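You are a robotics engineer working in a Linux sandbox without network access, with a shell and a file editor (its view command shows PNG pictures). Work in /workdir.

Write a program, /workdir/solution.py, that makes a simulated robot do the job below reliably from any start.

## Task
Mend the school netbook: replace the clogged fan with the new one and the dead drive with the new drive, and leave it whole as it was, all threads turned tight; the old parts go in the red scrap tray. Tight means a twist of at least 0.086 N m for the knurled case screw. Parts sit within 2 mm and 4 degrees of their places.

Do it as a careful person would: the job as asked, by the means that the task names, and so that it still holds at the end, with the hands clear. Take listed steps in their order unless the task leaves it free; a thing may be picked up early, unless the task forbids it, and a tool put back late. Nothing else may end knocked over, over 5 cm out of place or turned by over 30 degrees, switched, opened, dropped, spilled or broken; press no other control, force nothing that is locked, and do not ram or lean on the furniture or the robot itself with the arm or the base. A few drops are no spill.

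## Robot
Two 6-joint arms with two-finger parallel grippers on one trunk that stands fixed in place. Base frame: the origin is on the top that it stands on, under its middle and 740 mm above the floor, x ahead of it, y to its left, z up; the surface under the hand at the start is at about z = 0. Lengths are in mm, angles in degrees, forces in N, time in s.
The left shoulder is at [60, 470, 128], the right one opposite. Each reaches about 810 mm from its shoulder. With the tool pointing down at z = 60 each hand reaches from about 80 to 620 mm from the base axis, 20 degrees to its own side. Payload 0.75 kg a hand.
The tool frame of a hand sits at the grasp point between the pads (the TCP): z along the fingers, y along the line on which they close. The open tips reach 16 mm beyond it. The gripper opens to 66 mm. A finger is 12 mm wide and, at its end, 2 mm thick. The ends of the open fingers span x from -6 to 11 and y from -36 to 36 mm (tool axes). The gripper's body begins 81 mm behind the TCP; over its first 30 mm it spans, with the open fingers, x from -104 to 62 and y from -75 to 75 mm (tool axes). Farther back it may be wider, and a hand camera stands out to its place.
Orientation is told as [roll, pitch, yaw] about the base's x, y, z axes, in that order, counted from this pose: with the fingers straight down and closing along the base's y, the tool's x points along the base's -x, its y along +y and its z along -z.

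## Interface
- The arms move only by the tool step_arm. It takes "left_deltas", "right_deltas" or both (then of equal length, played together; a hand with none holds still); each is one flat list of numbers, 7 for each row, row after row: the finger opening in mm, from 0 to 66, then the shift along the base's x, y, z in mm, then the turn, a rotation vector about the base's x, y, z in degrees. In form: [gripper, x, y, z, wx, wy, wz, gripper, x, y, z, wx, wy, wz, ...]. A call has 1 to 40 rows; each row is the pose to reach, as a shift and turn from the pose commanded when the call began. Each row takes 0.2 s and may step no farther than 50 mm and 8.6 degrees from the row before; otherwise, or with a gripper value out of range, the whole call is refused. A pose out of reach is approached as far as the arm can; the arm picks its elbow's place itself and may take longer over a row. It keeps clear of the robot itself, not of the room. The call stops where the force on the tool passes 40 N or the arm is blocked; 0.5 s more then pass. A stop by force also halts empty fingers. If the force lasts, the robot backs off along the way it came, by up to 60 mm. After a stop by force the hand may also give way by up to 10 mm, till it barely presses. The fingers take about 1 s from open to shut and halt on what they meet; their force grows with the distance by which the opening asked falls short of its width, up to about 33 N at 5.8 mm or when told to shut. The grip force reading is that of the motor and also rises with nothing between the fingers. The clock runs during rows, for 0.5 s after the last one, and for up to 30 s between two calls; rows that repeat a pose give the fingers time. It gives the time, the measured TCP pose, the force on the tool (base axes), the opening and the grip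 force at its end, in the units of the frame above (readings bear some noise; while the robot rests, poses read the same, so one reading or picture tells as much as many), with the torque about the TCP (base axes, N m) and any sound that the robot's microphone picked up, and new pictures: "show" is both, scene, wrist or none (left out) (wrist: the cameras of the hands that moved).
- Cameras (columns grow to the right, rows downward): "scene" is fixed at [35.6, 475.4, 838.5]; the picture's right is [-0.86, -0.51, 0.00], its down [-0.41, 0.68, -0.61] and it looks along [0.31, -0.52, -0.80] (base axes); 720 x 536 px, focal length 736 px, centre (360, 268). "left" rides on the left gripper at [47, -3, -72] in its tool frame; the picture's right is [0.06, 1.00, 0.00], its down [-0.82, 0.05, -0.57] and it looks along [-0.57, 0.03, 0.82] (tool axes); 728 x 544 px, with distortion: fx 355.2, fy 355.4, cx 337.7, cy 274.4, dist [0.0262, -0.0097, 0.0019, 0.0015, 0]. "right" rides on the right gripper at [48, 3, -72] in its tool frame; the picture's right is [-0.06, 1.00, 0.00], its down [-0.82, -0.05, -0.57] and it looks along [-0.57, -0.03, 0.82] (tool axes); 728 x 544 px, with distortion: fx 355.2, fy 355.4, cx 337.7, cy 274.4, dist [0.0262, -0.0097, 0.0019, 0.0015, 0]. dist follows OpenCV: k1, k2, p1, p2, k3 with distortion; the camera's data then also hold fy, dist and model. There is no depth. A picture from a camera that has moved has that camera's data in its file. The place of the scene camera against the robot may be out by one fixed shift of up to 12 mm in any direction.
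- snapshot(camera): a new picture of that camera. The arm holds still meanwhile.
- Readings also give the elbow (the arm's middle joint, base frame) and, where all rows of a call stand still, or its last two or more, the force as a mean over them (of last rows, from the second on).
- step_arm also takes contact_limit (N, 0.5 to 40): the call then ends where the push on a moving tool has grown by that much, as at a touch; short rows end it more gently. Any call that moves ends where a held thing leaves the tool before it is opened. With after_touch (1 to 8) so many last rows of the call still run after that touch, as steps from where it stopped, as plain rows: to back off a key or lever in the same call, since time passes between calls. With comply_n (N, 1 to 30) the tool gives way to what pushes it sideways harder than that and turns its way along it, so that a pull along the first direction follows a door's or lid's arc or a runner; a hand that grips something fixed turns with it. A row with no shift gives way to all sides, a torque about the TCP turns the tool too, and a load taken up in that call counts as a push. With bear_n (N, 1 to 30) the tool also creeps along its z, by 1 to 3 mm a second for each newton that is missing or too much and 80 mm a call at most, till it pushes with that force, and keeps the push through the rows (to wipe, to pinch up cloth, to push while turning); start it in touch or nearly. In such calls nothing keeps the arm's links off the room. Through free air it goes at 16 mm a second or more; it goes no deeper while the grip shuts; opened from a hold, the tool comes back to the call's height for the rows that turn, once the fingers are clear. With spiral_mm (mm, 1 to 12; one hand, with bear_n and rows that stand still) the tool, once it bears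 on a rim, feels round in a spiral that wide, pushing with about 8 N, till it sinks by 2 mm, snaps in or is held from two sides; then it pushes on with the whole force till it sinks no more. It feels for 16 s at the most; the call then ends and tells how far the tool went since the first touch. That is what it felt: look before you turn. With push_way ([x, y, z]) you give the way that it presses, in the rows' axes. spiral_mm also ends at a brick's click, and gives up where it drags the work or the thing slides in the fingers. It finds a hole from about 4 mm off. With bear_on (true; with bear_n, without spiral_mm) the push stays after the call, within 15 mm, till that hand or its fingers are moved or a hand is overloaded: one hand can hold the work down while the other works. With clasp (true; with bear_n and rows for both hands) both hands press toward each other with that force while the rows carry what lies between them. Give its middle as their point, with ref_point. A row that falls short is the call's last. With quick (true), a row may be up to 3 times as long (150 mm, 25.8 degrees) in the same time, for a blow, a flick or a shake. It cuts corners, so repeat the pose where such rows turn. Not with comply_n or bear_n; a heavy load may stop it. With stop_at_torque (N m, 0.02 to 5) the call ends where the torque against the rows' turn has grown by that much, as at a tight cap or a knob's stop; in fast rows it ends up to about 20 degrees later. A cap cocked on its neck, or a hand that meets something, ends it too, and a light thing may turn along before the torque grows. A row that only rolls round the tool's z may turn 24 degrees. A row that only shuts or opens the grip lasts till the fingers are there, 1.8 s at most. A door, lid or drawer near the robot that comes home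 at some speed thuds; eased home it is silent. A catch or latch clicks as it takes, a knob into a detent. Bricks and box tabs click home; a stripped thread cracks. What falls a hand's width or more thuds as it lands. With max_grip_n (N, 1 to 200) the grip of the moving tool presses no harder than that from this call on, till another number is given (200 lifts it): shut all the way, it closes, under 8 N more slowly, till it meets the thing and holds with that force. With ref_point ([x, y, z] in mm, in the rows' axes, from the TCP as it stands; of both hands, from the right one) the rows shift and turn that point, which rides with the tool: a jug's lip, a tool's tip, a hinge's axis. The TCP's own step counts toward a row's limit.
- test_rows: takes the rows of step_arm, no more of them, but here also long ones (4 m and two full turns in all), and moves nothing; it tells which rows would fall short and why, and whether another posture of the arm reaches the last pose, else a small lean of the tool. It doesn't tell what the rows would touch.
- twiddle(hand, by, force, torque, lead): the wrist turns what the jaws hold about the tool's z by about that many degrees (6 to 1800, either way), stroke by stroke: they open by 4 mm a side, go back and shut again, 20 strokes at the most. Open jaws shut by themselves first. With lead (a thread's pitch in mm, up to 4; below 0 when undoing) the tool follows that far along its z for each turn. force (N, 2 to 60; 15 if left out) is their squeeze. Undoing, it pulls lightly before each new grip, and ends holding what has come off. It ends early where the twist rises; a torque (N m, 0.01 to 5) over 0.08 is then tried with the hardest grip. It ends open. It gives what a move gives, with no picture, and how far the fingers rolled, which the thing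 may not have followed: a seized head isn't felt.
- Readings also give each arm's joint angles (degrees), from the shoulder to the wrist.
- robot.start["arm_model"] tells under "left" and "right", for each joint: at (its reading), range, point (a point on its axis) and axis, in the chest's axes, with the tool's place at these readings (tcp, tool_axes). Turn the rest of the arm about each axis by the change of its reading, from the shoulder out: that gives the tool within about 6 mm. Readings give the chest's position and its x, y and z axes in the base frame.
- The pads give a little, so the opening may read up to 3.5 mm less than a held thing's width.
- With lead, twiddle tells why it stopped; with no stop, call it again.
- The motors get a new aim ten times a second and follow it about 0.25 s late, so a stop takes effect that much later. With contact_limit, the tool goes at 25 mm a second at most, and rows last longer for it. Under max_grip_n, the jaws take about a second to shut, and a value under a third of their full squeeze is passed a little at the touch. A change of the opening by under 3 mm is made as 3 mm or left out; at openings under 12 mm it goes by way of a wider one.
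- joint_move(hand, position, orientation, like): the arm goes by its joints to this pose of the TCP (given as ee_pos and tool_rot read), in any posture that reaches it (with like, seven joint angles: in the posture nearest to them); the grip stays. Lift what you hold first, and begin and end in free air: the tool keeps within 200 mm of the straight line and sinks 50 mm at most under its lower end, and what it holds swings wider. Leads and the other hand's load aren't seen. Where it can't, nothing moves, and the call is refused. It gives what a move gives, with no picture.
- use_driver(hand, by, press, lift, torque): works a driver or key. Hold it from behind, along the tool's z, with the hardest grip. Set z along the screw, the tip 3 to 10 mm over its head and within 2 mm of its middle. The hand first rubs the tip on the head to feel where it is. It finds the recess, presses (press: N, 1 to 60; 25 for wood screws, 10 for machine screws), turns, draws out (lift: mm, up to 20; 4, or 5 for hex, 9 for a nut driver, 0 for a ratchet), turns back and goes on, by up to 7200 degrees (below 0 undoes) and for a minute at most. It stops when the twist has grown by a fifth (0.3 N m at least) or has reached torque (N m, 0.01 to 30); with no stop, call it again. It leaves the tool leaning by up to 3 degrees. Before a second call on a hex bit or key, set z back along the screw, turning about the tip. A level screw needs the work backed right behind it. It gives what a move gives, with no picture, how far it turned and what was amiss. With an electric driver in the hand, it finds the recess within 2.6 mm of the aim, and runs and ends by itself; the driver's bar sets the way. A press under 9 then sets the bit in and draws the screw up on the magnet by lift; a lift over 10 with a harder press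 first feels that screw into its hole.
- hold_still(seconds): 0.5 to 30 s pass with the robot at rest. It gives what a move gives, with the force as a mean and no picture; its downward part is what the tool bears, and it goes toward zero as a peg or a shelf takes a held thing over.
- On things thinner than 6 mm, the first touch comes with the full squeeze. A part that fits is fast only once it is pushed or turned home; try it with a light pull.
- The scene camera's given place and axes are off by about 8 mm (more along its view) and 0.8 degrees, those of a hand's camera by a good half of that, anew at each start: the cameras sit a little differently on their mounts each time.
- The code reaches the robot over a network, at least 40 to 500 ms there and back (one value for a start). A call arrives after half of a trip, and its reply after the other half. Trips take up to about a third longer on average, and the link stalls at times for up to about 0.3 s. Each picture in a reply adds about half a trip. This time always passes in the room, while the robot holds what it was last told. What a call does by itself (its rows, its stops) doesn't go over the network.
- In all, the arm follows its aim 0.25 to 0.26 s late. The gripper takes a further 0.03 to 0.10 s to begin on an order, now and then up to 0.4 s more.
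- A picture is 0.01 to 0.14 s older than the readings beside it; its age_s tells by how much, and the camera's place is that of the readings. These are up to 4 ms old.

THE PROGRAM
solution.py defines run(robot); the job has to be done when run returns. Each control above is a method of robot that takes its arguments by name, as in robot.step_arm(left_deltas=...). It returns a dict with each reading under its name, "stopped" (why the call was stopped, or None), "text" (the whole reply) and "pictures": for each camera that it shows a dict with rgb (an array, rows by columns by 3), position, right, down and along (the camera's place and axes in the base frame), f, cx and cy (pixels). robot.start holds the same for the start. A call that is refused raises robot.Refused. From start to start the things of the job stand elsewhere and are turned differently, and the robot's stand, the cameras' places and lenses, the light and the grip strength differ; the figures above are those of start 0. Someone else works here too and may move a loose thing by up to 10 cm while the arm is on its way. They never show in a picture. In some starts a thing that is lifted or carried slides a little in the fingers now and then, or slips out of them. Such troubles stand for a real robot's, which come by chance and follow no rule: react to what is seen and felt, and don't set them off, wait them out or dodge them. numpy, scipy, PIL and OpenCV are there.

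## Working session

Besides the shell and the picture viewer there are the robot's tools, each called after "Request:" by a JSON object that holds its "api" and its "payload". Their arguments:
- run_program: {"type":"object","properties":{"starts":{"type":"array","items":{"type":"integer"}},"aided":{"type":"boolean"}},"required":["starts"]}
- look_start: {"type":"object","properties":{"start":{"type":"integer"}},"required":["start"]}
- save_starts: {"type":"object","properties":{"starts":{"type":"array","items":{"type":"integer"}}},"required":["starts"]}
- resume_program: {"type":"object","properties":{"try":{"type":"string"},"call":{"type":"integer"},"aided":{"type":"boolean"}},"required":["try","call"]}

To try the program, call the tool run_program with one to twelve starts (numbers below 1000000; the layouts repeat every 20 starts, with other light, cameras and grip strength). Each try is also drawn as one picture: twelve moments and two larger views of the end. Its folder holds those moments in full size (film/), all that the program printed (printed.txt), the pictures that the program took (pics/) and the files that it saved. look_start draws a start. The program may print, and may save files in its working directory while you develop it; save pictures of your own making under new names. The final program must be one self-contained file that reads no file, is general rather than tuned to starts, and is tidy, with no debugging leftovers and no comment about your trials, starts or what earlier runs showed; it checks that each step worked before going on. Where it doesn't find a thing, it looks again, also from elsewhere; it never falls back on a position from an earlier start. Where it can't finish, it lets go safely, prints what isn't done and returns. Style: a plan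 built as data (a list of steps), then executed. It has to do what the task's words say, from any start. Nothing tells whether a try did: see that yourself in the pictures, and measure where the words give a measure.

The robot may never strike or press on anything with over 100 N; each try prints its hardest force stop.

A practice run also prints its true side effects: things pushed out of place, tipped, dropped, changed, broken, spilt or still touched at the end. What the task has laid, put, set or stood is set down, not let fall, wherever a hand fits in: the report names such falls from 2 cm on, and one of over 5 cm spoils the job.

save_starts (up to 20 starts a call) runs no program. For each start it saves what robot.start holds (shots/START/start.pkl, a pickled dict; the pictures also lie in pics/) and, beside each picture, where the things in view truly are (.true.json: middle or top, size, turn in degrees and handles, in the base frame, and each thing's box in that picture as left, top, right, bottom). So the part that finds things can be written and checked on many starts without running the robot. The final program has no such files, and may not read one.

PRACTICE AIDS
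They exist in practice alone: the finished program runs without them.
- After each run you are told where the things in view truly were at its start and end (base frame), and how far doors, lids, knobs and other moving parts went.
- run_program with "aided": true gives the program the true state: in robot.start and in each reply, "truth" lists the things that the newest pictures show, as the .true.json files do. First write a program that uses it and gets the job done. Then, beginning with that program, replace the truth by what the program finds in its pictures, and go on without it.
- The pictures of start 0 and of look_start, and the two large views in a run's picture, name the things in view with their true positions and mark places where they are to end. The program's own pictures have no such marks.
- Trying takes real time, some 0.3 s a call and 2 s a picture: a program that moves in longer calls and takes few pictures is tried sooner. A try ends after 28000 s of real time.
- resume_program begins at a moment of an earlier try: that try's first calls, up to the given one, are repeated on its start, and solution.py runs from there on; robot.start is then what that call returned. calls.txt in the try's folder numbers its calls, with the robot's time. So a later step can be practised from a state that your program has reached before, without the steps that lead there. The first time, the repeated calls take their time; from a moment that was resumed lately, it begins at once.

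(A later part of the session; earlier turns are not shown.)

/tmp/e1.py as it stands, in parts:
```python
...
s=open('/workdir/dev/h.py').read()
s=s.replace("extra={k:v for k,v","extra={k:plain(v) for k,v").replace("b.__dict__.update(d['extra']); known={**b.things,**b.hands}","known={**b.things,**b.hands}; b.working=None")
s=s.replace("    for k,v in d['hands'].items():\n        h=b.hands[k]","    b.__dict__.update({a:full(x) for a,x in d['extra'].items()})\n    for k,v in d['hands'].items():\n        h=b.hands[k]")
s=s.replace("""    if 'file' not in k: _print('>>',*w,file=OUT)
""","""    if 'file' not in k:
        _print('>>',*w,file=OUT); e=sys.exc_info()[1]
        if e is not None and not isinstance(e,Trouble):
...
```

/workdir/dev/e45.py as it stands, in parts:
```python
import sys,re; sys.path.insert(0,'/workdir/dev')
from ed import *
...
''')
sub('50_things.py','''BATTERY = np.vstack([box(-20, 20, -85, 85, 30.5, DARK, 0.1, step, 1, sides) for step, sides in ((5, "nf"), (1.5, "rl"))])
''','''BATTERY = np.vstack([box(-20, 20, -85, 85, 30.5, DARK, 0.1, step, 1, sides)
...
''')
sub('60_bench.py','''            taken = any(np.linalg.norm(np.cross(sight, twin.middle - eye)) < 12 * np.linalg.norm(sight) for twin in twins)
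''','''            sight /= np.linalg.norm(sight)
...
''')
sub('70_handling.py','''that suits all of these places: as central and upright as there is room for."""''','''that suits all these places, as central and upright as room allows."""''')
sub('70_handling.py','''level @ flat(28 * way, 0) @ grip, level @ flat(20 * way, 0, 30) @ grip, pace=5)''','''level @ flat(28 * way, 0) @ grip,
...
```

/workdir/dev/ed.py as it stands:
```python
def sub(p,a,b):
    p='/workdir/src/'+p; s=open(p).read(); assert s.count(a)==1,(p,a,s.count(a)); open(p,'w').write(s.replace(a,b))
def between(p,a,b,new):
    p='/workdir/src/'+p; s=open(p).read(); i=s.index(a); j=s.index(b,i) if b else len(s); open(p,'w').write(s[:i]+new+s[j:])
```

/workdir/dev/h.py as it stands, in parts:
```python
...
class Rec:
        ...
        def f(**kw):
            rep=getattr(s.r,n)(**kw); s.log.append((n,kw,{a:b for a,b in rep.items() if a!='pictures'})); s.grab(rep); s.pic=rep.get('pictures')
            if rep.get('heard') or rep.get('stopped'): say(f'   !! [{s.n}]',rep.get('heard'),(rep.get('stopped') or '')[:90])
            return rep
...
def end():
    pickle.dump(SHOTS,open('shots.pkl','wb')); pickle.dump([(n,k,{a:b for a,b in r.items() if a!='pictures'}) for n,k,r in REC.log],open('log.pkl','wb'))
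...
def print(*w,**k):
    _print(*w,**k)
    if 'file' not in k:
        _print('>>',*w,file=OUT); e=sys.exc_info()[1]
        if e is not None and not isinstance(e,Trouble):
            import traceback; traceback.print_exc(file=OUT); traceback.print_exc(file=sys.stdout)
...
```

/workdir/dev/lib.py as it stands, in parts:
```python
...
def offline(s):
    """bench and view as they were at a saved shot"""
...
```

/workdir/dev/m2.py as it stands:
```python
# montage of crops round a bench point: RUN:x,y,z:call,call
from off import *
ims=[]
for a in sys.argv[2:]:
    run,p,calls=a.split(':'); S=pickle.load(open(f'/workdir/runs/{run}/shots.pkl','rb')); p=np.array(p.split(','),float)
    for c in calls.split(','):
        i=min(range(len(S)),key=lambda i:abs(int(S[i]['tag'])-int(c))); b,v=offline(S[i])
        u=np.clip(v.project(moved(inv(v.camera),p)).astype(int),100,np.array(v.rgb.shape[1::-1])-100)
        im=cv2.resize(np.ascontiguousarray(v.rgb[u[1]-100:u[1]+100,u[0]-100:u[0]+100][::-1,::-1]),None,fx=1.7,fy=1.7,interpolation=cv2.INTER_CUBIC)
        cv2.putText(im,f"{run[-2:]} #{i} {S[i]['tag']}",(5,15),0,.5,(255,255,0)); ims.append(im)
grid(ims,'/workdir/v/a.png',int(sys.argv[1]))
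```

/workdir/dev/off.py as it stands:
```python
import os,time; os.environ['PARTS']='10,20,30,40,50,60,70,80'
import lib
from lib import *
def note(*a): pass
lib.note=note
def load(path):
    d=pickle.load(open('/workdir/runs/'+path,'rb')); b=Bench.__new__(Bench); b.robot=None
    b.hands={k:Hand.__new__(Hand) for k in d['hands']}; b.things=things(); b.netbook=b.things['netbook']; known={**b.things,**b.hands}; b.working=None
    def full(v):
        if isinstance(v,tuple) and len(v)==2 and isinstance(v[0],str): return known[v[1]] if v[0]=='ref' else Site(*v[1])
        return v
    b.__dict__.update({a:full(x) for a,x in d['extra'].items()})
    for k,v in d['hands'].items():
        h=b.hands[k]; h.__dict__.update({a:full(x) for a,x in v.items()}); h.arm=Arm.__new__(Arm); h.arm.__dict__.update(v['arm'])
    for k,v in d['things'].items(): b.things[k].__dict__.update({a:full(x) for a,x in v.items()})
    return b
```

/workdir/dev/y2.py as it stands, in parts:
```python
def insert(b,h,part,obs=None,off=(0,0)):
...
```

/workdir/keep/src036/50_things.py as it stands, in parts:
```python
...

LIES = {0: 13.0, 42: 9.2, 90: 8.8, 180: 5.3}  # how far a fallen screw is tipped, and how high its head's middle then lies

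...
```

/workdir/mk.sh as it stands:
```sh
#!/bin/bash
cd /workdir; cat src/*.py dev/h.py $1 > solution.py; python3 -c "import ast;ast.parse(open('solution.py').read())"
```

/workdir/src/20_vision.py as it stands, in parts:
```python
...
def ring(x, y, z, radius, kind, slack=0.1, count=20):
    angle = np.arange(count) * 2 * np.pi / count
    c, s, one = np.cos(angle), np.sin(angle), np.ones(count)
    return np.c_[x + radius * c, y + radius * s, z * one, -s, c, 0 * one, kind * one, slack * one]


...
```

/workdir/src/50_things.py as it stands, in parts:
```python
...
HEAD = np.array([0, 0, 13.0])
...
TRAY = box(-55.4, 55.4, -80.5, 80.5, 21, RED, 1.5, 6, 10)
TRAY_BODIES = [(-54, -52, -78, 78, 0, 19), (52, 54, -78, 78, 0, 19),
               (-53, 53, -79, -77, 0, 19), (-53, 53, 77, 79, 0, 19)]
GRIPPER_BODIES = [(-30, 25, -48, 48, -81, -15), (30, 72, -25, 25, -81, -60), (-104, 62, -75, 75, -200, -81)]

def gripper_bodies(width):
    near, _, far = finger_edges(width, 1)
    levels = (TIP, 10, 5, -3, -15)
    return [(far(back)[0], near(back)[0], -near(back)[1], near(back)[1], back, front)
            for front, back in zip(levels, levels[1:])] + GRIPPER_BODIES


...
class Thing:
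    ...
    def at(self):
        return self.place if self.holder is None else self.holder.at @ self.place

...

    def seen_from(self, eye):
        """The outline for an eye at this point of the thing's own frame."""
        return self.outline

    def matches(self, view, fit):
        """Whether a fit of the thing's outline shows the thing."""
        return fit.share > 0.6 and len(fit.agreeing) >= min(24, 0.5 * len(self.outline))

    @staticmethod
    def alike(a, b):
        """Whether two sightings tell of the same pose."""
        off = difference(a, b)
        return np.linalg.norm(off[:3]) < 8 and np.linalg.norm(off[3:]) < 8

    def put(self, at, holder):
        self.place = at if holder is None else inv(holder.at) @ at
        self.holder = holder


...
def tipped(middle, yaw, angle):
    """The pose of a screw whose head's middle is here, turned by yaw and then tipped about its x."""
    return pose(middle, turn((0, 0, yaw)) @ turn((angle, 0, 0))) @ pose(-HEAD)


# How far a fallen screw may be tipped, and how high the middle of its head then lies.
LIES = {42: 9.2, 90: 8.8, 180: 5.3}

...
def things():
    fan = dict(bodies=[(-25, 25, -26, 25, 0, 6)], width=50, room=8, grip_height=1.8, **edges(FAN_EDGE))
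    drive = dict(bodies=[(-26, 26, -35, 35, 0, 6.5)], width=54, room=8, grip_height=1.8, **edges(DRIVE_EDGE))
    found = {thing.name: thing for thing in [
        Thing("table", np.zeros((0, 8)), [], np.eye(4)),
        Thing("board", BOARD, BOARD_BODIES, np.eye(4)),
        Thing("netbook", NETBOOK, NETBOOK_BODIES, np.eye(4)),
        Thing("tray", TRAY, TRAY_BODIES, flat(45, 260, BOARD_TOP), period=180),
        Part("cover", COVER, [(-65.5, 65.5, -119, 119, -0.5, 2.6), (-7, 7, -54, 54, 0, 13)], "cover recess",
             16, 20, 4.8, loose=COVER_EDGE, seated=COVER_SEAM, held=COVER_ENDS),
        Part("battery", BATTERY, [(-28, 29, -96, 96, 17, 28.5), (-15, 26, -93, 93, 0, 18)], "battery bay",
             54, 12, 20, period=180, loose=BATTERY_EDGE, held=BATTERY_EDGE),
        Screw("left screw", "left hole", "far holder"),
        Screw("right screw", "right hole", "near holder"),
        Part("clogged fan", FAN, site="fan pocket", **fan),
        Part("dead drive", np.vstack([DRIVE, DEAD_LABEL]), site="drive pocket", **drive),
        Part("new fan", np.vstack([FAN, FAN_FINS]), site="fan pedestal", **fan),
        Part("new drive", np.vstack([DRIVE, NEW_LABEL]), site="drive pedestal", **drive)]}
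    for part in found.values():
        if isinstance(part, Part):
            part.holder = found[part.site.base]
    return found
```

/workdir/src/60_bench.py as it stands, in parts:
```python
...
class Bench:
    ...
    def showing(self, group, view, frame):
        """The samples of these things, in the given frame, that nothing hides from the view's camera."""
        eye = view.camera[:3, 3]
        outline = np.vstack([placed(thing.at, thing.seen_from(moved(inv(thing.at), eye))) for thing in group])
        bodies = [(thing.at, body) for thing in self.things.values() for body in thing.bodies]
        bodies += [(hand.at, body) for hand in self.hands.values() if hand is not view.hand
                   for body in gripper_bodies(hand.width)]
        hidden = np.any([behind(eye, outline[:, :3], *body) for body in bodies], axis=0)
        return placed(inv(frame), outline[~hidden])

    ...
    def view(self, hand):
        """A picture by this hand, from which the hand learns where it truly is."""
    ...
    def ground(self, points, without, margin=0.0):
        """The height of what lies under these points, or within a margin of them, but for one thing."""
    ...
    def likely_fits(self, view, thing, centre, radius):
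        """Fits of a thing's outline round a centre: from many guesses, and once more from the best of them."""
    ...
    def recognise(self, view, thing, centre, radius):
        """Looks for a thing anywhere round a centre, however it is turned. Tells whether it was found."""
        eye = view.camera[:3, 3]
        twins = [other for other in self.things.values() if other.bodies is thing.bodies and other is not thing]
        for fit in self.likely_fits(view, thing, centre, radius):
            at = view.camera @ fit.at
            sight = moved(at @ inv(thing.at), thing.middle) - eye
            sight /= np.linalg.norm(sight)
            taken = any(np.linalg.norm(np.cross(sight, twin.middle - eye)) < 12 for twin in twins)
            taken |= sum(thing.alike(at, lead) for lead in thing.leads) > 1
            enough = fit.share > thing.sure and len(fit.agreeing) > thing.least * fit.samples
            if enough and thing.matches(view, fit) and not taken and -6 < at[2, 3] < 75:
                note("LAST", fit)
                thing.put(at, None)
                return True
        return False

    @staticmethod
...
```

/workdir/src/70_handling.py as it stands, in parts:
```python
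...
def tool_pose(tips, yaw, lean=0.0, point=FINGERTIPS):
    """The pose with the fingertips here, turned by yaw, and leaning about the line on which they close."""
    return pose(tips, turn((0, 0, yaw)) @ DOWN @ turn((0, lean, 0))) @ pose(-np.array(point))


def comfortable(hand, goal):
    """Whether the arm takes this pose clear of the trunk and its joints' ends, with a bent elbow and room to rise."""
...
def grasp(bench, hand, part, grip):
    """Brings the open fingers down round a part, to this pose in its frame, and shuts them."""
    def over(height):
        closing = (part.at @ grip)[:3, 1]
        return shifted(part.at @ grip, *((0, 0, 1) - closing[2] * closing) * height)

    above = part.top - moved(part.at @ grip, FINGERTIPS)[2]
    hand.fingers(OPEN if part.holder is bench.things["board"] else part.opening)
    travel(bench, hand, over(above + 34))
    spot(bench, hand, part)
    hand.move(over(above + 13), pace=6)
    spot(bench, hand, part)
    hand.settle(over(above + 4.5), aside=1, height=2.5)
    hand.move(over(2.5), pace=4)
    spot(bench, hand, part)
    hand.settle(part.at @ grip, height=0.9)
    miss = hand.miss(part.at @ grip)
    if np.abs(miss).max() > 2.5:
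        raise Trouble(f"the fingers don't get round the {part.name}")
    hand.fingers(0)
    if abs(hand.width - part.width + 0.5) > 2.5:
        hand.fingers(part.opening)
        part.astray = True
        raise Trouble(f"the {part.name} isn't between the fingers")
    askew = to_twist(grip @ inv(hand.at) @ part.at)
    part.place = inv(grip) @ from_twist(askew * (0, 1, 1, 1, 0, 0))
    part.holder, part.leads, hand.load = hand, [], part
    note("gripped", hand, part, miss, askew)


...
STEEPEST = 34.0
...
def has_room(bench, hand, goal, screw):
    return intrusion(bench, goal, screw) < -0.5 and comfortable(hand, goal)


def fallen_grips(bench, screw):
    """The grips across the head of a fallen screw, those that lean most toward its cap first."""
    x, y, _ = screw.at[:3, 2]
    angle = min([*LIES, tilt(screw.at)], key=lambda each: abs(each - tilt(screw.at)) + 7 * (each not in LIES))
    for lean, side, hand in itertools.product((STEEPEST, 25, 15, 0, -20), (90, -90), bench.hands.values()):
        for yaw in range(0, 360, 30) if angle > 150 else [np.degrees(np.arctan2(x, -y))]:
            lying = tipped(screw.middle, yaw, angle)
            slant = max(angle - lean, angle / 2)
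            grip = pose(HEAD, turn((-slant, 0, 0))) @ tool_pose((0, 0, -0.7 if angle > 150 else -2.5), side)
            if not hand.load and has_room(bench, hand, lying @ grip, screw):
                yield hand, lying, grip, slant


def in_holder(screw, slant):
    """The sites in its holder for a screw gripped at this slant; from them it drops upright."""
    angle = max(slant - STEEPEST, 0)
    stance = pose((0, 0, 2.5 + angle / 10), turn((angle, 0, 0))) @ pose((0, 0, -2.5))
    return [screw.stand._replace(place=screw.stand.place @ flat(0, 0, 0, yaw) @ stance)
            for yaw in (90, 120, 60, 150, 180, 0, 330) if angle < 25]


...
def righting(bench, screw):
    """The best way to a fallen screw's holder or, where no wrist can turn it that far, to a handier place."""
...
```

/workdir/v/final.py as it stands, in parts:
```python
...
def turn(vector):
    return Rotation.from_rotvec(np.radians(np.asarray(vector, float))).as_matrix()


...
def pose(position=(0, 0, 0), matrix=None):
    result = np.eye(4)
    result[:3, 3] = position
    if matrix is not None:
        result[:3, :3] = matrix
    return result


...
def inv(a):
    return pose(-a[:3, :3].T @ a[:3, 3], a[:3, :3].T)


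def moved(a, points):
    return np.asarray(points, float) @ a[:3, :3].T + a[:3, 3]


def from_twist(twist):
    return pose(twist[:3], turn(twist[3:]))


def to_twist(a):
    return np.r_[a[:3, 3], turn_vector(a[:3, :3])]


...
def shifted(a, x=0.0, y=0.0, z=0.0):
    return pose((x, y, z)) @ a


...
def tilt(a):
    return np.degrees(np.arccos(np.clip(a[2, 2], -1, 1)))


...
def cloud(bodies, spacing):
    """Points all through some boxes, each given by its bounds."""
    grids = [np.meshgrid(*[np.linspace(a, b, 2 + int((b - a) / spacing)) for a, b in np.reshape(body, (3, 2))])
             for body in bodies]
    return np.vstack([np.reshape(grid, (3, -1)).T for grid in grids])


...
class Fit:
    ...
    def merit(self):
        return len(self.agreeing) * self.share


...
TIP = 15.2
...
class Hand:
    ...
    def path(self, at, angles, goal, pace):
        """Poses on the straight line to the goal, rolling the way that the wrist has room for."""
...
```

```bash
cd /workdir && cat > dev/e46.py <<'E'
import sys,re; sys.path.insert(0,'/workdir/dev')
from ed import *
sub('50_things.py','LIES = {42: 9.2,','LIES = {0: 13.0, 42: 9.2,')
sub('50_things.py','''    def put(self, at, holder):
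''','''    @staticmethod
    def likeliest(finds):
        """The pose to believe, of several in the order of their merit."""
        return finds[0]

    def put(self, at, holder):
''')
sub('50_things.py','''    def seen_from(self, eye):
        x, y, z = eye - HEAD
''','''    @staticmethod
    def likeliest(finds):
        """A screw that lies on its cap may pass for an upright one, but not the other way round."""
        first = finds[0]
        upturned = [at for at in finds if tilt(at) > 150 and np.linalg.norm(moved(at - first, HEAD)) < 15]
        return upturned[0] if upturned and tilt(first) < 15 else first

    def seen_from(self, eye):
        x, y, z = eye - HEAD
''')
sub('60_bench.py','''        eye = view.camera[:3, 3]
        twins =''','''        eye, finds = view.camera[:3, 3], []
        twins =''')
sub('60_bench.py','''                note("LAST", fit)
                thing.put(at, None)
                return True
        return False
''','''                finds.append(at)
        if finds:
            thing.put(thing.likeliest(finds), None)
        return bool(finds)
''')
sub('70_handling.py','''    part.place = inv(grip) @ from_twist(askew * (0, 1, 1, 1, 0, 0))
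''','''    closing = np.abs(grip[:3, 1])
    part.place = inv(grip) @ from_twist(askew * np.r_[1 - closing, closing])
''')
sub('70_handling.py','''    def over(height):
        closing = (part.at @ grip)[:3, 1]
        return shifted(part.at @ grip, *((0, 0, 1) - closing[2] * closing) * height)
''','''    def over(height):
        span = (part.at @ grip)[:3, 1]
        return shifted(part.at @ grip, *((0, 0, 1) - span[2] * span) * height)
''')
between('70_handling.py','def fallen_grips(','def in_holder(','''def fallen_grips(bench, screw):
    """The grips across the head of a fallen screw, those that lean most toward its cap first.

    One that has rolled against something can only be taken from end to end.
    """
    x, y, _ = screw.at[:3, 2]
    angle = min([*LIES, tilt(screw.at)], key=lambda each: abs(each - tilt(screw.at)) + 7 * (each not in LIES))
    yaws = range(0, 360, 30) if angle > 150 else [np.degrees(np.arctan2(x, -y))]
    slants = [max(angle - lean, angle / 2) for lean in (STEEPEST, 25, 15, 0, -20)]
    grips = [(slant, tool_pose((0, 0, -0.7 if angle > 150 else -2.5), side)) for slant in slants for side in (90, -90)]
    if angle == 90:
        grips += [(90, tool_pose((0, 3.85, -3.2), side, lean)) for lean in (0, 15, -15, 30, -30) for side in (0, 180)]
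    for (slant, stance), hand, yaw in itertools.product(grips, bench.hands.values(), yaws):
        lying, grip = tipped(screw.middle, yaw, angle), pose(HEAD, turn((-slant, 0, 0))) @ stance
        if not hand.load and has_room(bench, hand, lying @ grip, screw):
            yield hand, lying, grip, slant


''')
E
python3 dev/e46.py; python3 dev/fin.py v/final.py; cat > dev/t38.py <<'E'
from off import *
import multiprocessing as mp
cv2.setNumThreads(1)
D=pickle.load(open('/workdir/v/screwcases.pkl','rb'))
def job(d):
    run,i,s,(p,tl)=d; b,v=offline(s)
    t=min((b.things[n] for n in ('left screw','right screw')),key=lambda x:(x.holder is not None,np.linalg.norm(x.middle-p)))
    ok=b.recognise(v,t,p,15)
    return run,i,tl,ok,round(tilt(t.at)),round(np.linalg.norm(moved(t.at,(0,0,9.3))-p),1)
with mp.Pool(2) as p: R=p.map(job,D)
bad=[r for r in R if not(r[3] and abs(r[2]-r[4])<20 and r[5]<5)]
print(len(R),len(bad),*bad,sep='\n')
E
python3 dev/t38.py
cat > dev/t39.py <<'E'
# which wheel places on the board / cover have a way
from off import *
rng=np.random.default_rng(0)
for cp,cases in (('043_start63/cp/5.pkl',[(-76,153,21,117)]),('043_start81/cp/3.pkl',[(-8,170,21,68)])):
    b=load(cp); s=b.things['right screw']
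    for h in b.hands.values(): h.load=None
    for x,y,z,yaw in cases:
        s.put(tipped((0,0,0),yaw,90),None); s.put(pose(np.array((x,y,z))-moved(s.at,(0,0,9.3)))@s.at,None)
        try: h,l,g,site=righting(b,s); print(cp,h.name,to_twist(g),round(180-tilt(l@g)),to_twist(site.place))
        except Trouble as e: print(cp,e)
E
python3 dev/t39.py
```

```text
1909 lines; long: []
unused top: []
unused methods: []
unused attrs: ['__doc__']
unused in seen_from ['eye']
unused in matches ['view']
116
4
('029_start15', 94, 46, False, 0, np.float64(346.2))
('029_start7', 107, 90, False, 0, np.float64(343.6))
('043_start81', 22, 90, False, 91, np.float64(1.5))
('043_start81', 24, 90, False, 88, np.float64(1.1))
043_start63/cp/5.pkl left [  0.55  12.39   9.15  89.44 -11.77 -11.77] 15 [-211.5   523.74    8.8    29.58  110.4   110.4 ]
043_start81/cp/3.pkl no hand gets at the fallen right screw
```

```bash
cd /workdir && cat > dev/t40.py <<'E'
from off import *
b=load('043_start81/cp/3.pkl'); s=b.things['right screw']; h=b.hands['left']
x,y,z,yaw=-8,170,21,68
s.put(tipped((0,0,0),yaw,90),None); s.put(pose(np.array((x,y,z))-moved(s.at,(0,0,9.3)))@s.at,None); print(to_twist(s.at), s.at[:3,2])
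for lean in (0,15,-15,30,-30):
  for side in (0,180):
    g=s.at@pose(HEAD, turn((-90, 0, 0)))@tool_pose((0, 3.85, -3.2), side, lean)
    P=moved(g, cloud(gripper_bodies(s.opening), 10)); d=b.ground(P,s,1.5)-P[:,2]
    print(lean,side,d.max().round(1),P[d.argmax()],comfortable(h,g))
E
python3 dev/t40.py
```

```text
[-16.62 173.48  21.    78.31  52.82  52.82] [ 0.93 -0.37  0.  ]
0 0 8.0 [ -8.93 179.51  23.  ] True
0 180 3.0 [ -9.49 179.96  28.  ] True
15 0 10.4 [ -8.53 180.49  20.63] True
15 180 11.3 [ 12.42 118.42  38.3 ] True
-15 0 4.6 [ 25.66 125.57  41.41] True
-15 180 5.6 [ -8.61 182.13  25.41] True
30 0 12.9 [ -8.38 180.87  18.07] True
30 180 22.4 [  2.04 118.37  27.2 ] True
-30 0 16.4 [ 23.73 120.81  33.2 ] True
-30 180 12.2 [ -8.85 179.7   18.8 ] True
```

```bash
cd /workdir && cat > dev/t41.py <<'E'
# coverage: wheels that rolled until they met something
from off import *
import multiprocessing as mp
b=load(sys.argv[1]); s=b.things['right screw']
for h in b.hands.values(): h.load=None
def job(seed):
    rng=np.random.default_rng(seed)
    while True:
        p=np.array([rng.uniform(-130,20),rng.uniform(135,215),0]); yaw=rng.uniform(0,360); lie=tipped((0,0,8.8),yaw,90)
        pts=moved(lie,np.vstack([ring(0,0,z,r,0)[:,:3] for z,r in((8.5,8.8),(18,8.8),(0,2),(4,2))])); way=lie[:3,0]*rng.choice([-1,1])
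        free=lambda p:(b.ground(pts+p,s,1.6)<pts[:,2]+12).all()
        if free(p): break
    hit=False
    for _ in range(int(rng.uniform(0,120))):
        if not free(p+way): hit=True; break
        p=p+way
    p[2]=b.ground(p[None],s)[0]+.5; s.put(pose(p)@lie,None)
    try: h,l,g,site=righting(b,s); r='axial' if abs(g[2,1])>.5 else 'holder' if site.depth else 'table'
    except Trouble: r='none'
    return r,hit,p[:2].round().tolist(),round(yaw)
with mp.Pool(2) as P: R=P.map(job,range(120))
import collections; print(collections.Counter((r[0],r[1]) for r in R)); print([r[2:] for r in R if r[0]=='none'])
E
time python3 dev/t41.py 043_start63/cp/5.pkl
cat > dev/e47.py <<'E'
import sys,re; sys.path.insert(0,'/workdir/dev')
from ed import *
sub('50_things.py','(-30, 25, -48, 48, -81, -15)','(-30, 25, -48, 48, -81, -27)')
sub('50_things.py','levels = (TIP, 10, 5, -3, -15)','levels = (TIP, 10, 5, 0, -7, -15, -27)')
sub('50_things.py','''TRAY_BODIES = [(-54, -52, -78, 78, 0, 19), (52, 54, -78, 78, 0, 19),
               (-53, 53, -79, -77, 0, 19), (-53, 53, 77, 79, 0, 19)]''','''TRAY_BODIES = [(-54, -52, -74, 74, 0, 19), (52, 54, -74, 74, 0, 19),
               (-49, 49, -79, -77, 0, 19), (-49, 49, 77, 79, 0, 19)]''')
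sub('70_handling.py','''        grips += [(90, tool_pose((0, 3.85, -3.2), side, lean)) for lean in (0, 15, -15, 30, -30) for side in (0, 180)]
''','''        grips += [(90, tool_pose((aside, 3.85, -3.2), side, lean))
                  for aside in (0, 2, -2) for lean in (0, 8, -8, 18, -18, 30, -30) for side in (0, 180)]
''')
E
python3 dev/e47.py; time python3 dev/t41.py 043_start63/cp/5.pkl; python3 dev/t39.py
```

```text
Counter({('none', True): 34, ('holder', False): 26, ('axial', True): 22, ('table', False): 9, ('axial', False): 8, ('none', False): 8, ('holder', True): 8, ('table', True): 5})
[([-95.0, 170.0], 293), ([-70.0, 185.0], 133), ([-30.0, 171.0], 279), ([-3.0, 156.0], 217), ([-24.0, 219.0], 248), ([-20.0, 191.0], 124), ([-21.0, 186.0], 34), ([-55.0, 145.0], 154), ([-20.0, 195.0], 44), ([-89.0, 142.0], 32), ([-20.0, 192.0], 46), ([-21.0, 198.0], 207), ([-85.0, 141.0], 24), ([-95.0, 169.0], 33), ([-80.0, 172.0], 337), ([-71.0, 142.0], 322), ([-86.0, 143.0], 49), ([12.0, 195.0], 45), ([-42.0, 146.0], 271), ([-41.0, 145.0], 275), ([-85.0, 170.0], 212), ([-39.0, 148.0], 259), ([-60.0, 145.0], 218), ([-15.0, 154.0], 303), ([-26.0, 216.0], 42), ([18.0, 168.0], 115), ([-21.0, 232.0], 37), ([-89.0, 143.0], 242), ([-84.0, 143.0], 238), ([-17.0, 163.0], 206), ([-85.0, 170.0], 239), ([-51.0, 143.0], 230), ([-95.0, 168.0], 320), ([-95.0, 169.0], 302), ([-20.0, 243.0], 62), ([-18.0, 177.0], 22), ([12.0, 171.0], 207), ([5.0, 200.0], 26), ([10.0, 170.0], 283), ([-21.0, 223.0], 35), ([25.0, 174.0], 181), ([-21.0, 193.0], 44)]
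Counter({('axial', True): 27, ('none', True): 27, ('holder', False): 25, ('table', False): 11, ('axial', False): 10, ('holder', True): 9, ('table', True): 6, ('none', False): 5})
[([-3.0, 156.0], 217), ([-24.0, 219.0], 248), ([-20.0, 191.0], 124), ([-55.0, 145.0], 154), ([-20.0, 195.0], 44), ([-89.0, 142.0], 32), ([-20.0, 192.0], 46), ([-85.0, 141.0], 24), ([-95.0, 169.0], 33), ([-71.0, 142.0], 322), ([-86.0, 143.0], 49), ([12.0, 195.0], 45), ([-42.0, 146.0], 271), ([-41.0, 145.0], 275), ([-85.0, 170.0], 212), ([-39.0, 148.0], 259), ([-60.0, 145.0], 218), ([-15.0, 154.0], 303), ([18.0, 168.0], 115), ([-21.0, 232.0], 37), ([-89.0, 143.0], 242), ([-84.0, 143.0], 238), ([-17.0, 163.0], 206), ([-85.0, 170.0], 239), ([-51.0, 143.0], 230), ([-20.0, 243.0], 62), ([12.0, 171.0], 207), ([5.0, 200.0], 26), ([10.0, 170.0], 283), ([-21.0, 223.0], 35), ([25.0, 174.0], 181), ([-21.0, 193.0], 44)]
043_start63/cp/5.pkl left [  1.37  12.34   9.15  89.19 -14.13 -14.13] 18 [-211.5   523.74    8.8    29.58  110.4   110.4 ]
043_start81/cp/3.pkl left [-5.58 11.36  9.15 89.84  6.28  6.28] 8 [-198.5   523.74    8.8    29.58 -110.4  -110.4 ]
real	0m19.805s
user	0m38.834s
sys	0m0.040s

real	0m49.321s
user	1m35.002s
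sys	0m0.069s
```

```bash
cd /workdir && python3 dev/fin.py v/final.py && cp -r src keep/src044 && ./mk.sh dev/d1.py
```

```text
1910 lines; long: []
unused top: []
unused methods: []
unused attrs: ['__doc__']
unused in seen_from ['eye']
unused in matches ['view']
```

Request:
{"api": "run_program", "payload": {"starts": [63,64,68,81,65,66], "aided": true}}

```text
start 63: the program ran to its end; ended at 576 s after 404 calls; force stops 0; side effects: none; picture: runs/044_start63/film.png
truly, at the start (base frame, mm): new fan middle [410.0, -245.0, 25.0], turned -90.0 degrees; new drive middle [410.0, -350.0, 24.0], turned -90.0 degrees; service cover middle [321.0, -45.0, 54.0], turned -90.0 degrees; knurled case screw middle [277.0, 58.0, 52.0], turned -90.0 degrees; knurled case screw middle [277.0, -148.0, 52.0], turned -90.0 degrees; long-life battery middle [407.0, -45.0, 47.0], turned -90.0 degrees; clogged fan middle [320.0, 5.0, 41.0], turned -90.0 degrees; scrap tray top [390.0, 215.0, 16.0], turned -90.0 degrees; school netbook middle [345.0, -45.0, 33.0], turned -90.0 degrees; blue work board middle [340.0, -45.0, 11.0], turned -90.0 degrees; red scrap tray middle [390.0, 215.0, 23.0], turned -90.0 degrees; netbook leaflet middle [610.0, -70.0, 133.0], turned -90.0 degrees
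truly, at the end (base frame, mm): new fan middle [410.0, -245.0, 25.0], turned -90.0 degrees; new drive middle [410.0, -350.0, 24.0], turned -90.0 degrees; service cover middle [322.0, -44.0, 54.0], turned -90.0 degrees; knurled case screw middle [277.0, 59.0, 52.0], turned -90.0 degrees; knurled case screw middle [256.0, 145.0, 24.0], turned 11.0 degrees; long-life battery middle [408.0, -44.0, 47.0], turned -90.0 degrees; clogged fan middle [320.0, 6.0, 41.0], turned -90.0 degrees; scrap tray top [390.0, 215.0, 16.0], turned -90.0 degrees; red scrap tray middle [390.0, 215.0, 23.0], turned -90.0 degrees; school netbook middle [345.0, -44.0, 33.0], turned -90.0 degrees; blue work board middle [340.0, -45.0, 11.0], turned -90.0 degrees; netbook leaflet middle [610.0, -70.0, 133.0], turned -90.0 degrees
stand the right screw in a holder: dropped on purpose
drop again right screw: dropped on purpose
drop again right screw: dropped on purpose
drop again right screw: dropped on purpose
The netbook is mended.

start 64: the program ran to its end; ended at 1349 s after 561 calls; force stops 0; side effects: none; picture: runs/044_start64/film.png
truly, at the start (base frame, mm): new fan middle [410.0, -245.0, 25.0], turned -90.0 degrees; new drive middle [410.0, -350.0, 24.0], turned -90.0 degrees; service cover middle [321.0, -45.0, 54.0], turned -90.0 degrees; knurled case screw middle [277.0, 58.0, 52.0], turned -90.0 degrees; knurled case screw middle [277.0, -148.0, 52.0], turned -90.0 degrees; long-life battery middle [407.0, -45.0, 47.0], turned -90.0 degrees; clogged fan middle [320.0, 5.0, 41.0], turned -90.0 degrees; school netbook middle [345.0, -45.0, 33.0], turned -90.0 degrees; blue work board middle [340.0, -45.0, 11.0], turned -90.0 degrees; red scrap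 tray middle [390.0, 215.0, 23.0], turned -90.0 degrees; netbook leaflet middle [610.0, -46.0, 133.0], turned -92.0 degrees
truly, at the end (base frame, mm): new fan middle [410.0, -245.0, 25.0], turned -90.0 degrees; new drive middle [410.0, -350.0, 24.0], turned -90.0 degrees; service cover middle [322.0, -45.0, 54.0], turned -90.0 degrees; knurled case screw middle [277.0, 58.0, 52.0], turned -90.0 degrees; knurled case screw middle [324.0, 151.0, 21.0], turned -103.0 degrees; long-life battery middle [408.0, -45.0, 47.0], turned -90.0 degrees; clogged fan middle [320.0, 5.0, 41.0], turned -90.0 degrees; scrap tray top [390.0, 215.0, 16.0], turned -90.0 degrees; red scrap tray middle [390.0, 215.0, 23.0], turned -90.0 degrees; school netbook middle [345.0, -45.0, 33.0], turned -90.0 degrees; blue work board middle [340.0, -45.0, 11.0], turned -90.0 degrees; netbook leaflet middle [610.0, -46.0, 133.0], turned -92.0 degrees
stand the right screw in a holder: dropped on purpose
drop again right screw: dropped on purpose
drop again right screw: the right screw isn't found
drop again right screw: the right screw isn't found
drop again right screw: the right screw isn't found
drop again right screw: the right screw isn't found
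drop again right screw: the right screw isn't found
drop again right screw: the right screw isn't found
drop again right screw: the right screw isn't found
Not done: drop again right screw; arm; drop again right screw; arm; drop again right screw

start 68: the program ran to its end; ended at 701 s after 493 calls; force stops 0; side effects: none; picture: runs/044_start68/film.png
truly, at the start (base frame, mm): new fan middle [410.0, -195.0, 25.0], turned -90.0 degrees; new drive middle [410.0, -300.0, 24.0], turned -90.0 degrees; service cover middle [322.0, 5.0, 54.0], turned -90.0 degrees; knurled case screw middle [277.0, 108.0, 52.0], turned -90.0 degrees; knurled case screw middle [277.0, -98.0, 52.0], turned -90.0 degrees; long-life battery middle [407.0, 5.0, 47.0], turned -90.0 degrees; clogged fan middle [320.0, 55.0, 41.0], turned -90.0 degrees; scrap tray top [390.0, 265.0, 16.0], turned -90.0 degrees; school netbook middle [345.0, 5.0, 33.0], turned -90.0 degrees; blue work board middle [340.0, 5.0, 11.0], turned -90.0 degrees; red scrap tray middle [390.0, 265.0, 23.0], turned -90.0 degrees; netbook leaflet middle [605.0, 5.0, 133.0], turned -90.0 degrees
truly, at the end (base frame, mm): new fan middle [410.0, -195.0, 25.0], turned -90.0 degrees; new drive middle [410.0, -300.0, 24.0], turned -90.0 degrees; service cover middle [322.0, 5.0, 54.0], turned -90.0 degrees; knurled case screw middle [277.0, 108.0, 52.0], turned -90.0 degrees; knurled case screw middle [256.0, 195.0, 24.0], turned 80.0 degrees; long-life battery middle [408.0, 5.0, 47.0], turned -90.0 degrees; clogged fan middle [320.0, 55.0, 41.0], turned -90.0 degrees; scrap tray top [390.0, 265.0, 16.0], turned -90.0 degrees; red scrap tray middle [390.0, 265.0, 23.0], turned -90.0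 degrees; school netbook middle [345.0, 5.0, 33.0], turned -90.0 degrees; blue work board middle [340.0, 5.0, 11.0], turned -90.0 degrees; netbook leaflet middle [605.0, 5.0, 133.0], turned -90.0 degrees
stand the right screw in a holder: dropped on purpose
drop again right screw: dropped on purpose
drop again right screw: dropped on purpose
drop again right screw: dropped on purpose
The netbook is mended.

start 81: the program ran to its end; ended at 558 s after 250 calls; force stops 0; side effects: none; picture: runs/044_start81/film.png
truly, at the start (base frame, mm): new fan middle [360.0, -195.0, 25.0], turned -90.0 degrees; new drive middle [360.0, -300.0, 24.0], turned -90.0 degrees; service cover middle [272.0, 5.0, 54.0], turned -90.0 degrees; knurled case screw middle [227.0, 108.0, 52.0], turned -90.0 degrees; knurled case screw middle [227.0, -98.0, 52.0], turned -90.0 degrees; long-life battery middle [357.0, 5.0, 47.0], turned -90.0 degrees; scrap tray top [340.0, 265.0, 16.0], turned -90.0 degrees; school netbook middle [295.0, 5.0, 33.0], turned -90.0 degrees; red scrap tray middle [340.0, 265.0, 23.0], turned -90.0 degrees; blue work board middle [290.0, 5.0, 11.0], turned -90.0 degrees; netbook leaflet middle [562.0, -1.0, 133.0], turned -91.0 degrees
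truly, at the end (base frame, mm): new fan middle [360.0, -195.0, 25.0], turned -90.0 degrees; new drive middle [360.0, -300.0, 24.0], turned -90.0 degrees; service cover middle [272.0, 5.0, 54.0], turned -90.0 degrees; knurled case screw middle [227.0, 108.0, 52.0], turned -90.0 degrees; knurled case screw middle [225.0, 173.0, 21.0], turned 141.0 degrees; long-life battery middle [357.0, 5.0, 47.0], turned -90.0 degrees; scrap tray top [340.0, 265.0, 16.0], turned -90.0 degrees; red scrap tray middle [340.0, 265.0, 23.0], turned -90.0 degrees; school netbook middle [295.0, 5.0, 33.0], turned -90.0 degrees; blue work board middle [290.0, 5.0, 11.0], turned -90.0 degrees; netbook leaflet middle [562.0, -1.0, 133.0], turned -91.0 degrees
stand the right screw in a holder: dropped on purpose
stand the right screw in a holder: no hand gets at the fallen right screw
stand the right screw in a holder: no hand gets at the fallen right screw
stand the right screw in a holder: the right screw isn't found
stand the right screw in a holder: no hand gets at the fallen right screw
stand the right screw in a holder: no hand gets at the fallen right screw
stand the right screw in a holder: the right screw isn't between the fingers
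stand the right screw in a holder: no hand gets at the fallen right screw
Not done: stand the right screw in a holder; arm; drop again right screw; arm; drop again right screw; arm; drop again right screw

start 65: the program ran to its end; ended at 915 s after 536 calls; force stops 0; side effects: none; picture: runs/044_start65/film.png
truly, at the start (base frame, mm): new fan middle [410.0, -245.0, 25.0], turned -90.0 degrees; new drive middle [410.0, -350.0, 24.0], turned -90.0 degrees; service cover middle [321.0, -45.0, 54.0], turned -90.0 degrees; knurled case screw middle [277.0, 58.0, 52.0], turned -90.0 degrees; knurled case screw middle [277.0, -148.0, 52.0], turned -90.0 degrees; long-life battery middle [407.0, -45.0, 47.0], turned -90.0 degrees; clogged fan middle [320.0, 5.0, 41.0], turned -90.0 degrees; scrap tray top [390.0, 215.0, 16.0], turned -90.0 degrees; school netbook middle [345.0, -45.0, 33.0], turned -90.0 degrees; blue work board middle [340.0, -45.0, 11.0], turned -90.0 degrees; red scrap tray middle [390.0, 215.0, 23.0], turned -90.0 degrees; netbook leaflet middle [610.0, -42.0, 133.0], turned -88.0 degrees
truly, at the end (base frame, mm): new fan middle [410.0, -245.0, 25.0], turned -90.0 degrees; new drive middle [410.0, -350.0, 24.0], turned -90.0 degrees; service cover middle [322.0, -45.0, 54.0], turned -90.0 degrees; knurled case screw middle [277.0, 58.0, 52.0], turned -90.0 degrees; knurled case screw middle [255.0, 146.0, 24.0], turned 15.0 degrees; long-life battery middle [408.0, -45.0, 47.0], turned -90.0 degrees; scrap tray top [390.0, 215.0, 16.0], turned -90.0 degrees; red scrap tray middle [390.0, 215.0, 23.0], turned -90.0 degrees; school netbook middle [345.0, -45.0, 33.0], turned -90.0 degrees; blue work board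 middle [340.0, -45.0, 11.0], turned -90.0 degrees; netbook leaflet middle [610.0, -42.0, 133.0], turned -88.0 degrees
stand the right screw in a holder: dropped on purpose
drop again right screw: dropped on purpose
drop again right screw: dropped on purpose
drop again right screw: dropped on purpose
The netbook is mended.

start 66: the program ran to its end; ended at 795 s after 518 calls; force stops 0; side effects: none; picture: runs/044_start66/film.png
truly, at the start (base frame, mm): new fan middle [410.0, -245.0, 25.0], turned -90.0 degrees; new drive middle [410.0, -350.0, 24.0], turned -90.0 degrees; service cover middle [322.0, -45.0, 54.0], turned -90.0 degrees; knurled case screw middle [277.0, 58.0, 52.0], turned -90.0 degrees; knurled case screw middle [277.0, -148.0, 52.0], turned -90.0 degrees; long-life battery middle [407.0, -45.0, 47.0], turned -90.0 degrees; clogged fan middle [320.0, 5.0, 41.0], turned -90.0 degrees; school netbook middle [345.0, -45.0, 33.0], turned -90.0 degrees; blue work board middle [340.0, -45.0, 11.0], turned -90.0 degrees; red scrap tray middle [390.0, 215.0, 23.0], turned -90.0 degrees; netbook leaflet middle [607.0, -57.0, 133.0], turned -89.0 degrees
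truly, at the end (base frame, mm): new fan middle [410.0, -245.0, 25.0], turned -90.0 degrees; new drive middle [410.0, -350.0, 24.0], turned -90.0 degrees; service cover middle [322.0, -45.0, 54.0], turned -90.0 degrees; knurled case screw middle [277.0, 58.0, 52.0], turned -90.0 degrees; knurled case screw middle [255.0, 145.0, 24.0], turned 135.0 degrees; long-life battery middle [408.0, -45.0, 47.0], turned -90.0 degrees; clogged fan middle [320.0, 5.0, 41.0], turned -90.0 degrees; scrap tray top [390.0, 215.0, 16.0], turned -90.0 degrees; red scrap tray middle [390.0, 215.0, 23.0], turned -90.0 degrees; school netbook middle [345.0, -45.0, 33.0], turned -90.0 degrees; blue work board middle [340.0, -45.0, 11.0], turned -90.0 degrees; netbook leaflet middle [607.0, -57.0, 133.0], turned -89.0 degrees
stand the right screw in a holder: dropped on purpose
drop again right screw: dropped on purpose
drop again right screw: dropped on purpose
drop again right screw: dropped on purpose
The netbook is mended.
```

```bash
cd /workdir; grep -h "turn over" runs/044_*/notes.txt | cut -c1-10,25-200 | awk '{print}' | sed 's/right screw//' | cut -c1-170 | grep -c . ; for s in 64 81; do echo "--- $s"; tac runs/044_start$s/notes.txt | sed '/^DROP/q' | tac | grep -v "no fix\|jump" | cut -c1-150 | head -9; done; grep -B1 -A2 "turn over" runs/044_start81/notes.txt | cut -c1-200
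```

```text
14
--- 64
DROP right screw [-85.3 138.9  63.8]
>> drop again right screw: dropped on purpose
[198] found L65.5 right screw [-30.9 198.9  21.1  77.4  62.0  58.5] T[-21,196,21]y-13t90
[202]   sighted L65.5 right screw [-30.6 198.4  20.9  73.5  58.6  60.5] T[-21,196,21]y-13t90
[204]   sighted L65.5 right screw [-20.2 199.0  30.1 179.1   0.0  -0.7] T[-21,196,21]y-13t90
[219] found R65.9 right screw [ -57.4   30.7   67.6 -175.0   -0.0   -0.4] T[-68,103,52]y0t0
[221]   sighted R65.9 right screw [-52.6  46.0  58.3  93.0   0.5   0.5] T[-68,103,52]y0t0
[243] found R65.9 right screw [  84.5 -161.8   23.2  105.2    0.7    0.7] T[-68,103,52]y0t0
>> drop again right screw: the right screw isn't found
--- 81
DROP right screw [-86.4 140.1  60.5]
>> stand the right screw in a holder: dropped on purpose
[126] found L65.5 right screw [-83.6 164.4  20.4  43.6 100.9  99.1] T[-76,171,21]y228t90
[128]   sighted L65.5 right screw [-83.3 164.1  20.6  42.7 102.2  99.7] T[-76,171,21]y228t90
[130]   sighted L65.5 right screw [-82.6 163.4  20.5  38.3 105.0 103.3] T[-76,171,21]y228t90
>> stand the right screw in a holder: no hand gets at the fallen right screw
[132] found L65.5 right screw [-83.5 164.1  20.8  43.5 103.1  98.7] T[-76,171,21]y228t90
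[136]   sighted L65.5 right screw [-82.8 163.6  20.4  38.6 103.8 103.4] T[-76,171,21]y228t90
>> stand the right screw in a holder: no hand gets at the fallen right screw
[227]   sighted L65.5 right screw [-65.9 182.5  21.0  88.3 -33.1 -31.6] T[-76,171,21]y228t90
[227] turn over L65.5 right screw [-65.9 182.5  21.0  88.3 -33.1 -31.6] T[-76,171,21]y228t90 90 [-5.6 11.4  9.2 89.8  6.3  6.3] [-198.5  523.7    8.8   29.6 -110.4 -110.4]
>> stand the right screw in a holder: the right screw isn't between the fingers
[246] found L66.0 right screw [-75.7 159.6  20.8  36.6 107.9 104.1] T[-70,168,21]y231t90
```

```bash
cd /workdir && python3 dev/m2.py 4 044_start64:-21,196,21:198,200,202,204 044_start81:-76,171,21:126,128,130,227; grep -h "turn over" runs/044_*/notes.txt | awk '{print $(NF-12),$(NF-11),$(NF-10),$(NF-9),$(NF-8),$(NF-7),$(NF-6)}' | head -20
```

```text
[ 0.0 12.5 17.2 93.5 -93.5 49.7]
[ 0.0 12.5 17.2 93.5 -93.5 49.7]
[ 0.0 12.5 17.2 93.5 -93.5 49.7]
[ 0.0 12.5 17.2 93.5 -93.5 49.7]
[ 3.5 12.0 9.2 0.0 127.3 -127.3]
[ 0.0 12.5 17.2 93.5 -93.5 49.7]
[ 0.0 12.5 17.2 93.5 -93.5 49.7]
[ 0.0 7.8 23.6 115.8 -115.8 21.5]
[ 0.0 5.2 -1.0 26.6 -26.6 87.1]
[ 0.0 12.5 17.2 93.5 -93.5 49.7]
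[ 0.0 7.8 23.6 115.8 -115.8 21.5]
[ 0.0 12.5 17.2 93.5 -93.5 49.7]
[ 0.0 12.5 17.2 93.5 -93.5 49.7]
90 [-5.6 11.4 9.2 89.8 6.3 6.3]
```

View /workdir/v/a.png

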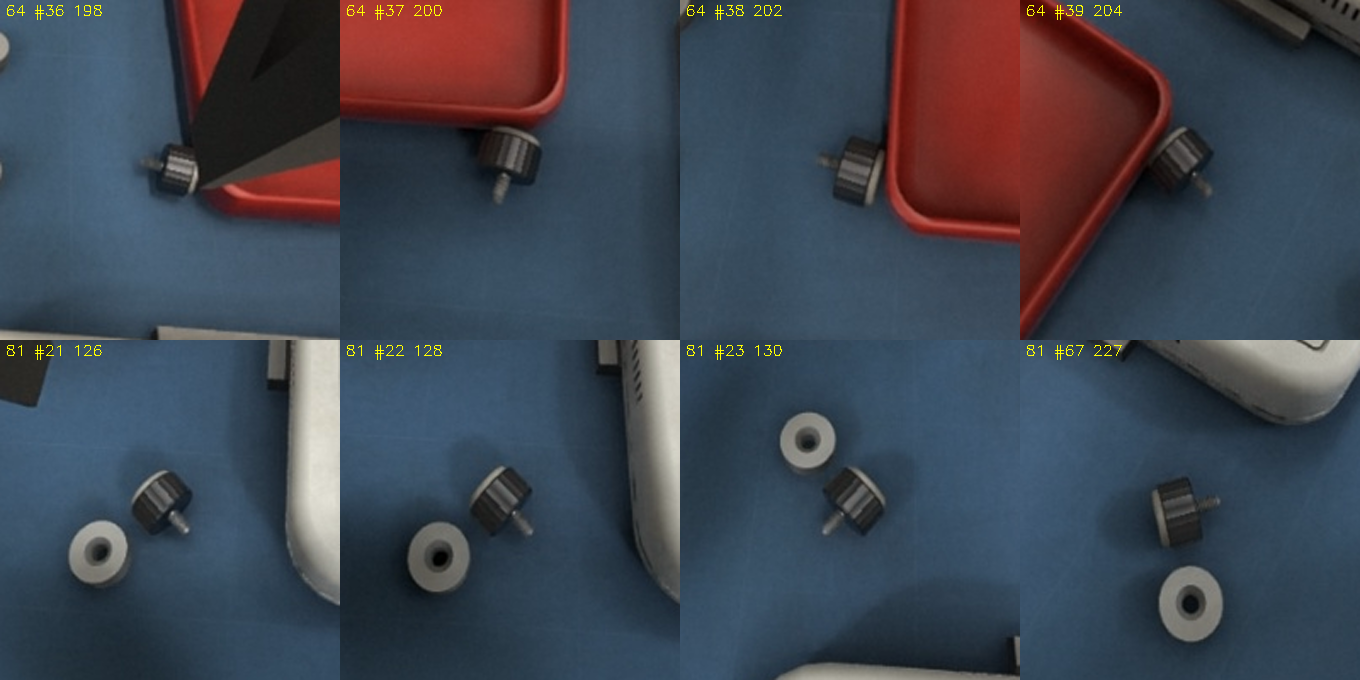

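```bash
cd /workdir && cat > dev/t42.py <<'E'
from off import *
for run,idx,p in (('044_start64',(37,38,39),(-21,196,21)),('043_start81',(21,22,23,24),(-8,170,21))):
  S=pickle.load(open(f'runs/{run}/shots.pkl','rb')); p=np.array(p,float)
  for i in idx:
    b,v=offline(S[i]); t=b.things['right screw']
    print(run,i,[(round(tilt(v.camera@f.at)),round(f.share,2),len(f.agreeing),f.samples,round(float(np.linalg.norm(moved(v.camera@f.at,(0,0,9.3))-p)))) for f in b.likely_fits(v,t,p,15)[:3]])
b=load('044_start81/cp/3.pkl'); s=b.things['right screw']; h=b.hands['left']
s.put(from_twist(np.array([-83.3,164.1,20.6,42.7,102.2,99.7])),None)
for lean in (0,8,-8,18,-18):
  for side in (0,180):
    g=s.at@pose(HEAD, turn((-90, 0, 0)))@tool_pose((0, 3.85, -3.2), side, lean)
    P=moved(g, cloud(gripper_bodies(s.opening), 10)); d=b.ground(P,s,1.5)-P[:,2]
    print(lean,side,d.max().round(1),P[d.argmax()].round(),comfortable(h,g))
E
python3 dev/t42.py
```

```text
044_start64 37 [(92, 0.74, 28, 38, 1), (92, 0.71, 27, 38, 4), (171, 0.77, 23, 30, 1)]
044_start64 38 [(89, 0.85, 41, 48, 1), (90, 0.79, 30, 38, 6), (91, 0.74, 28, 38, 5)]
044_start64 39 [(92, 0.68, 26, 38, 1), (90, 0.58, 28, 48, 6), (95, 0.56, 27, 48, 2)]
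043_start81 21 [(90, 0.92, 35, 38, 2), (176, 0.6, 29, 48, 2), (38, 0.61, 27, 44, 4)]
043_start81 22 [(91, 0.71, 27, 38, 1), (40, 0.58, 29, 50, 5), (93, 0.66, 25, 38, 11)]
043_start81 23 [(88, 0.9, 43, 48, 1), (88, 0.88, 42, 48, 1), (90, 0.76, 29, 38, 6)]
043_start81 24 [(91, 0.74, 28, 38, 1), (38, 0.58, 29, 50, 5), (44, 0.56, 28, 50, 7)]
0 0 -5.1 [-59. 180.  17.] False
0 180 -2.2 [-87. 132.  48.] True
8 0 -4.2 [-82. 182.  26.] False
8 180 0.9 [-84. 129.  45.] True
-8 0 -4.3 [-59. 180.  16.] False
-8 180 -4.4 [-67. 188.  16.] True
18 0 2.1 [-81. 180.  19.] True
18 180 11.4 [-72. 112.  48.] True
-18 0 3.5 [-86. 130.  42.] False
-18 180 -2.8 [-81. 182.  24.] True
```

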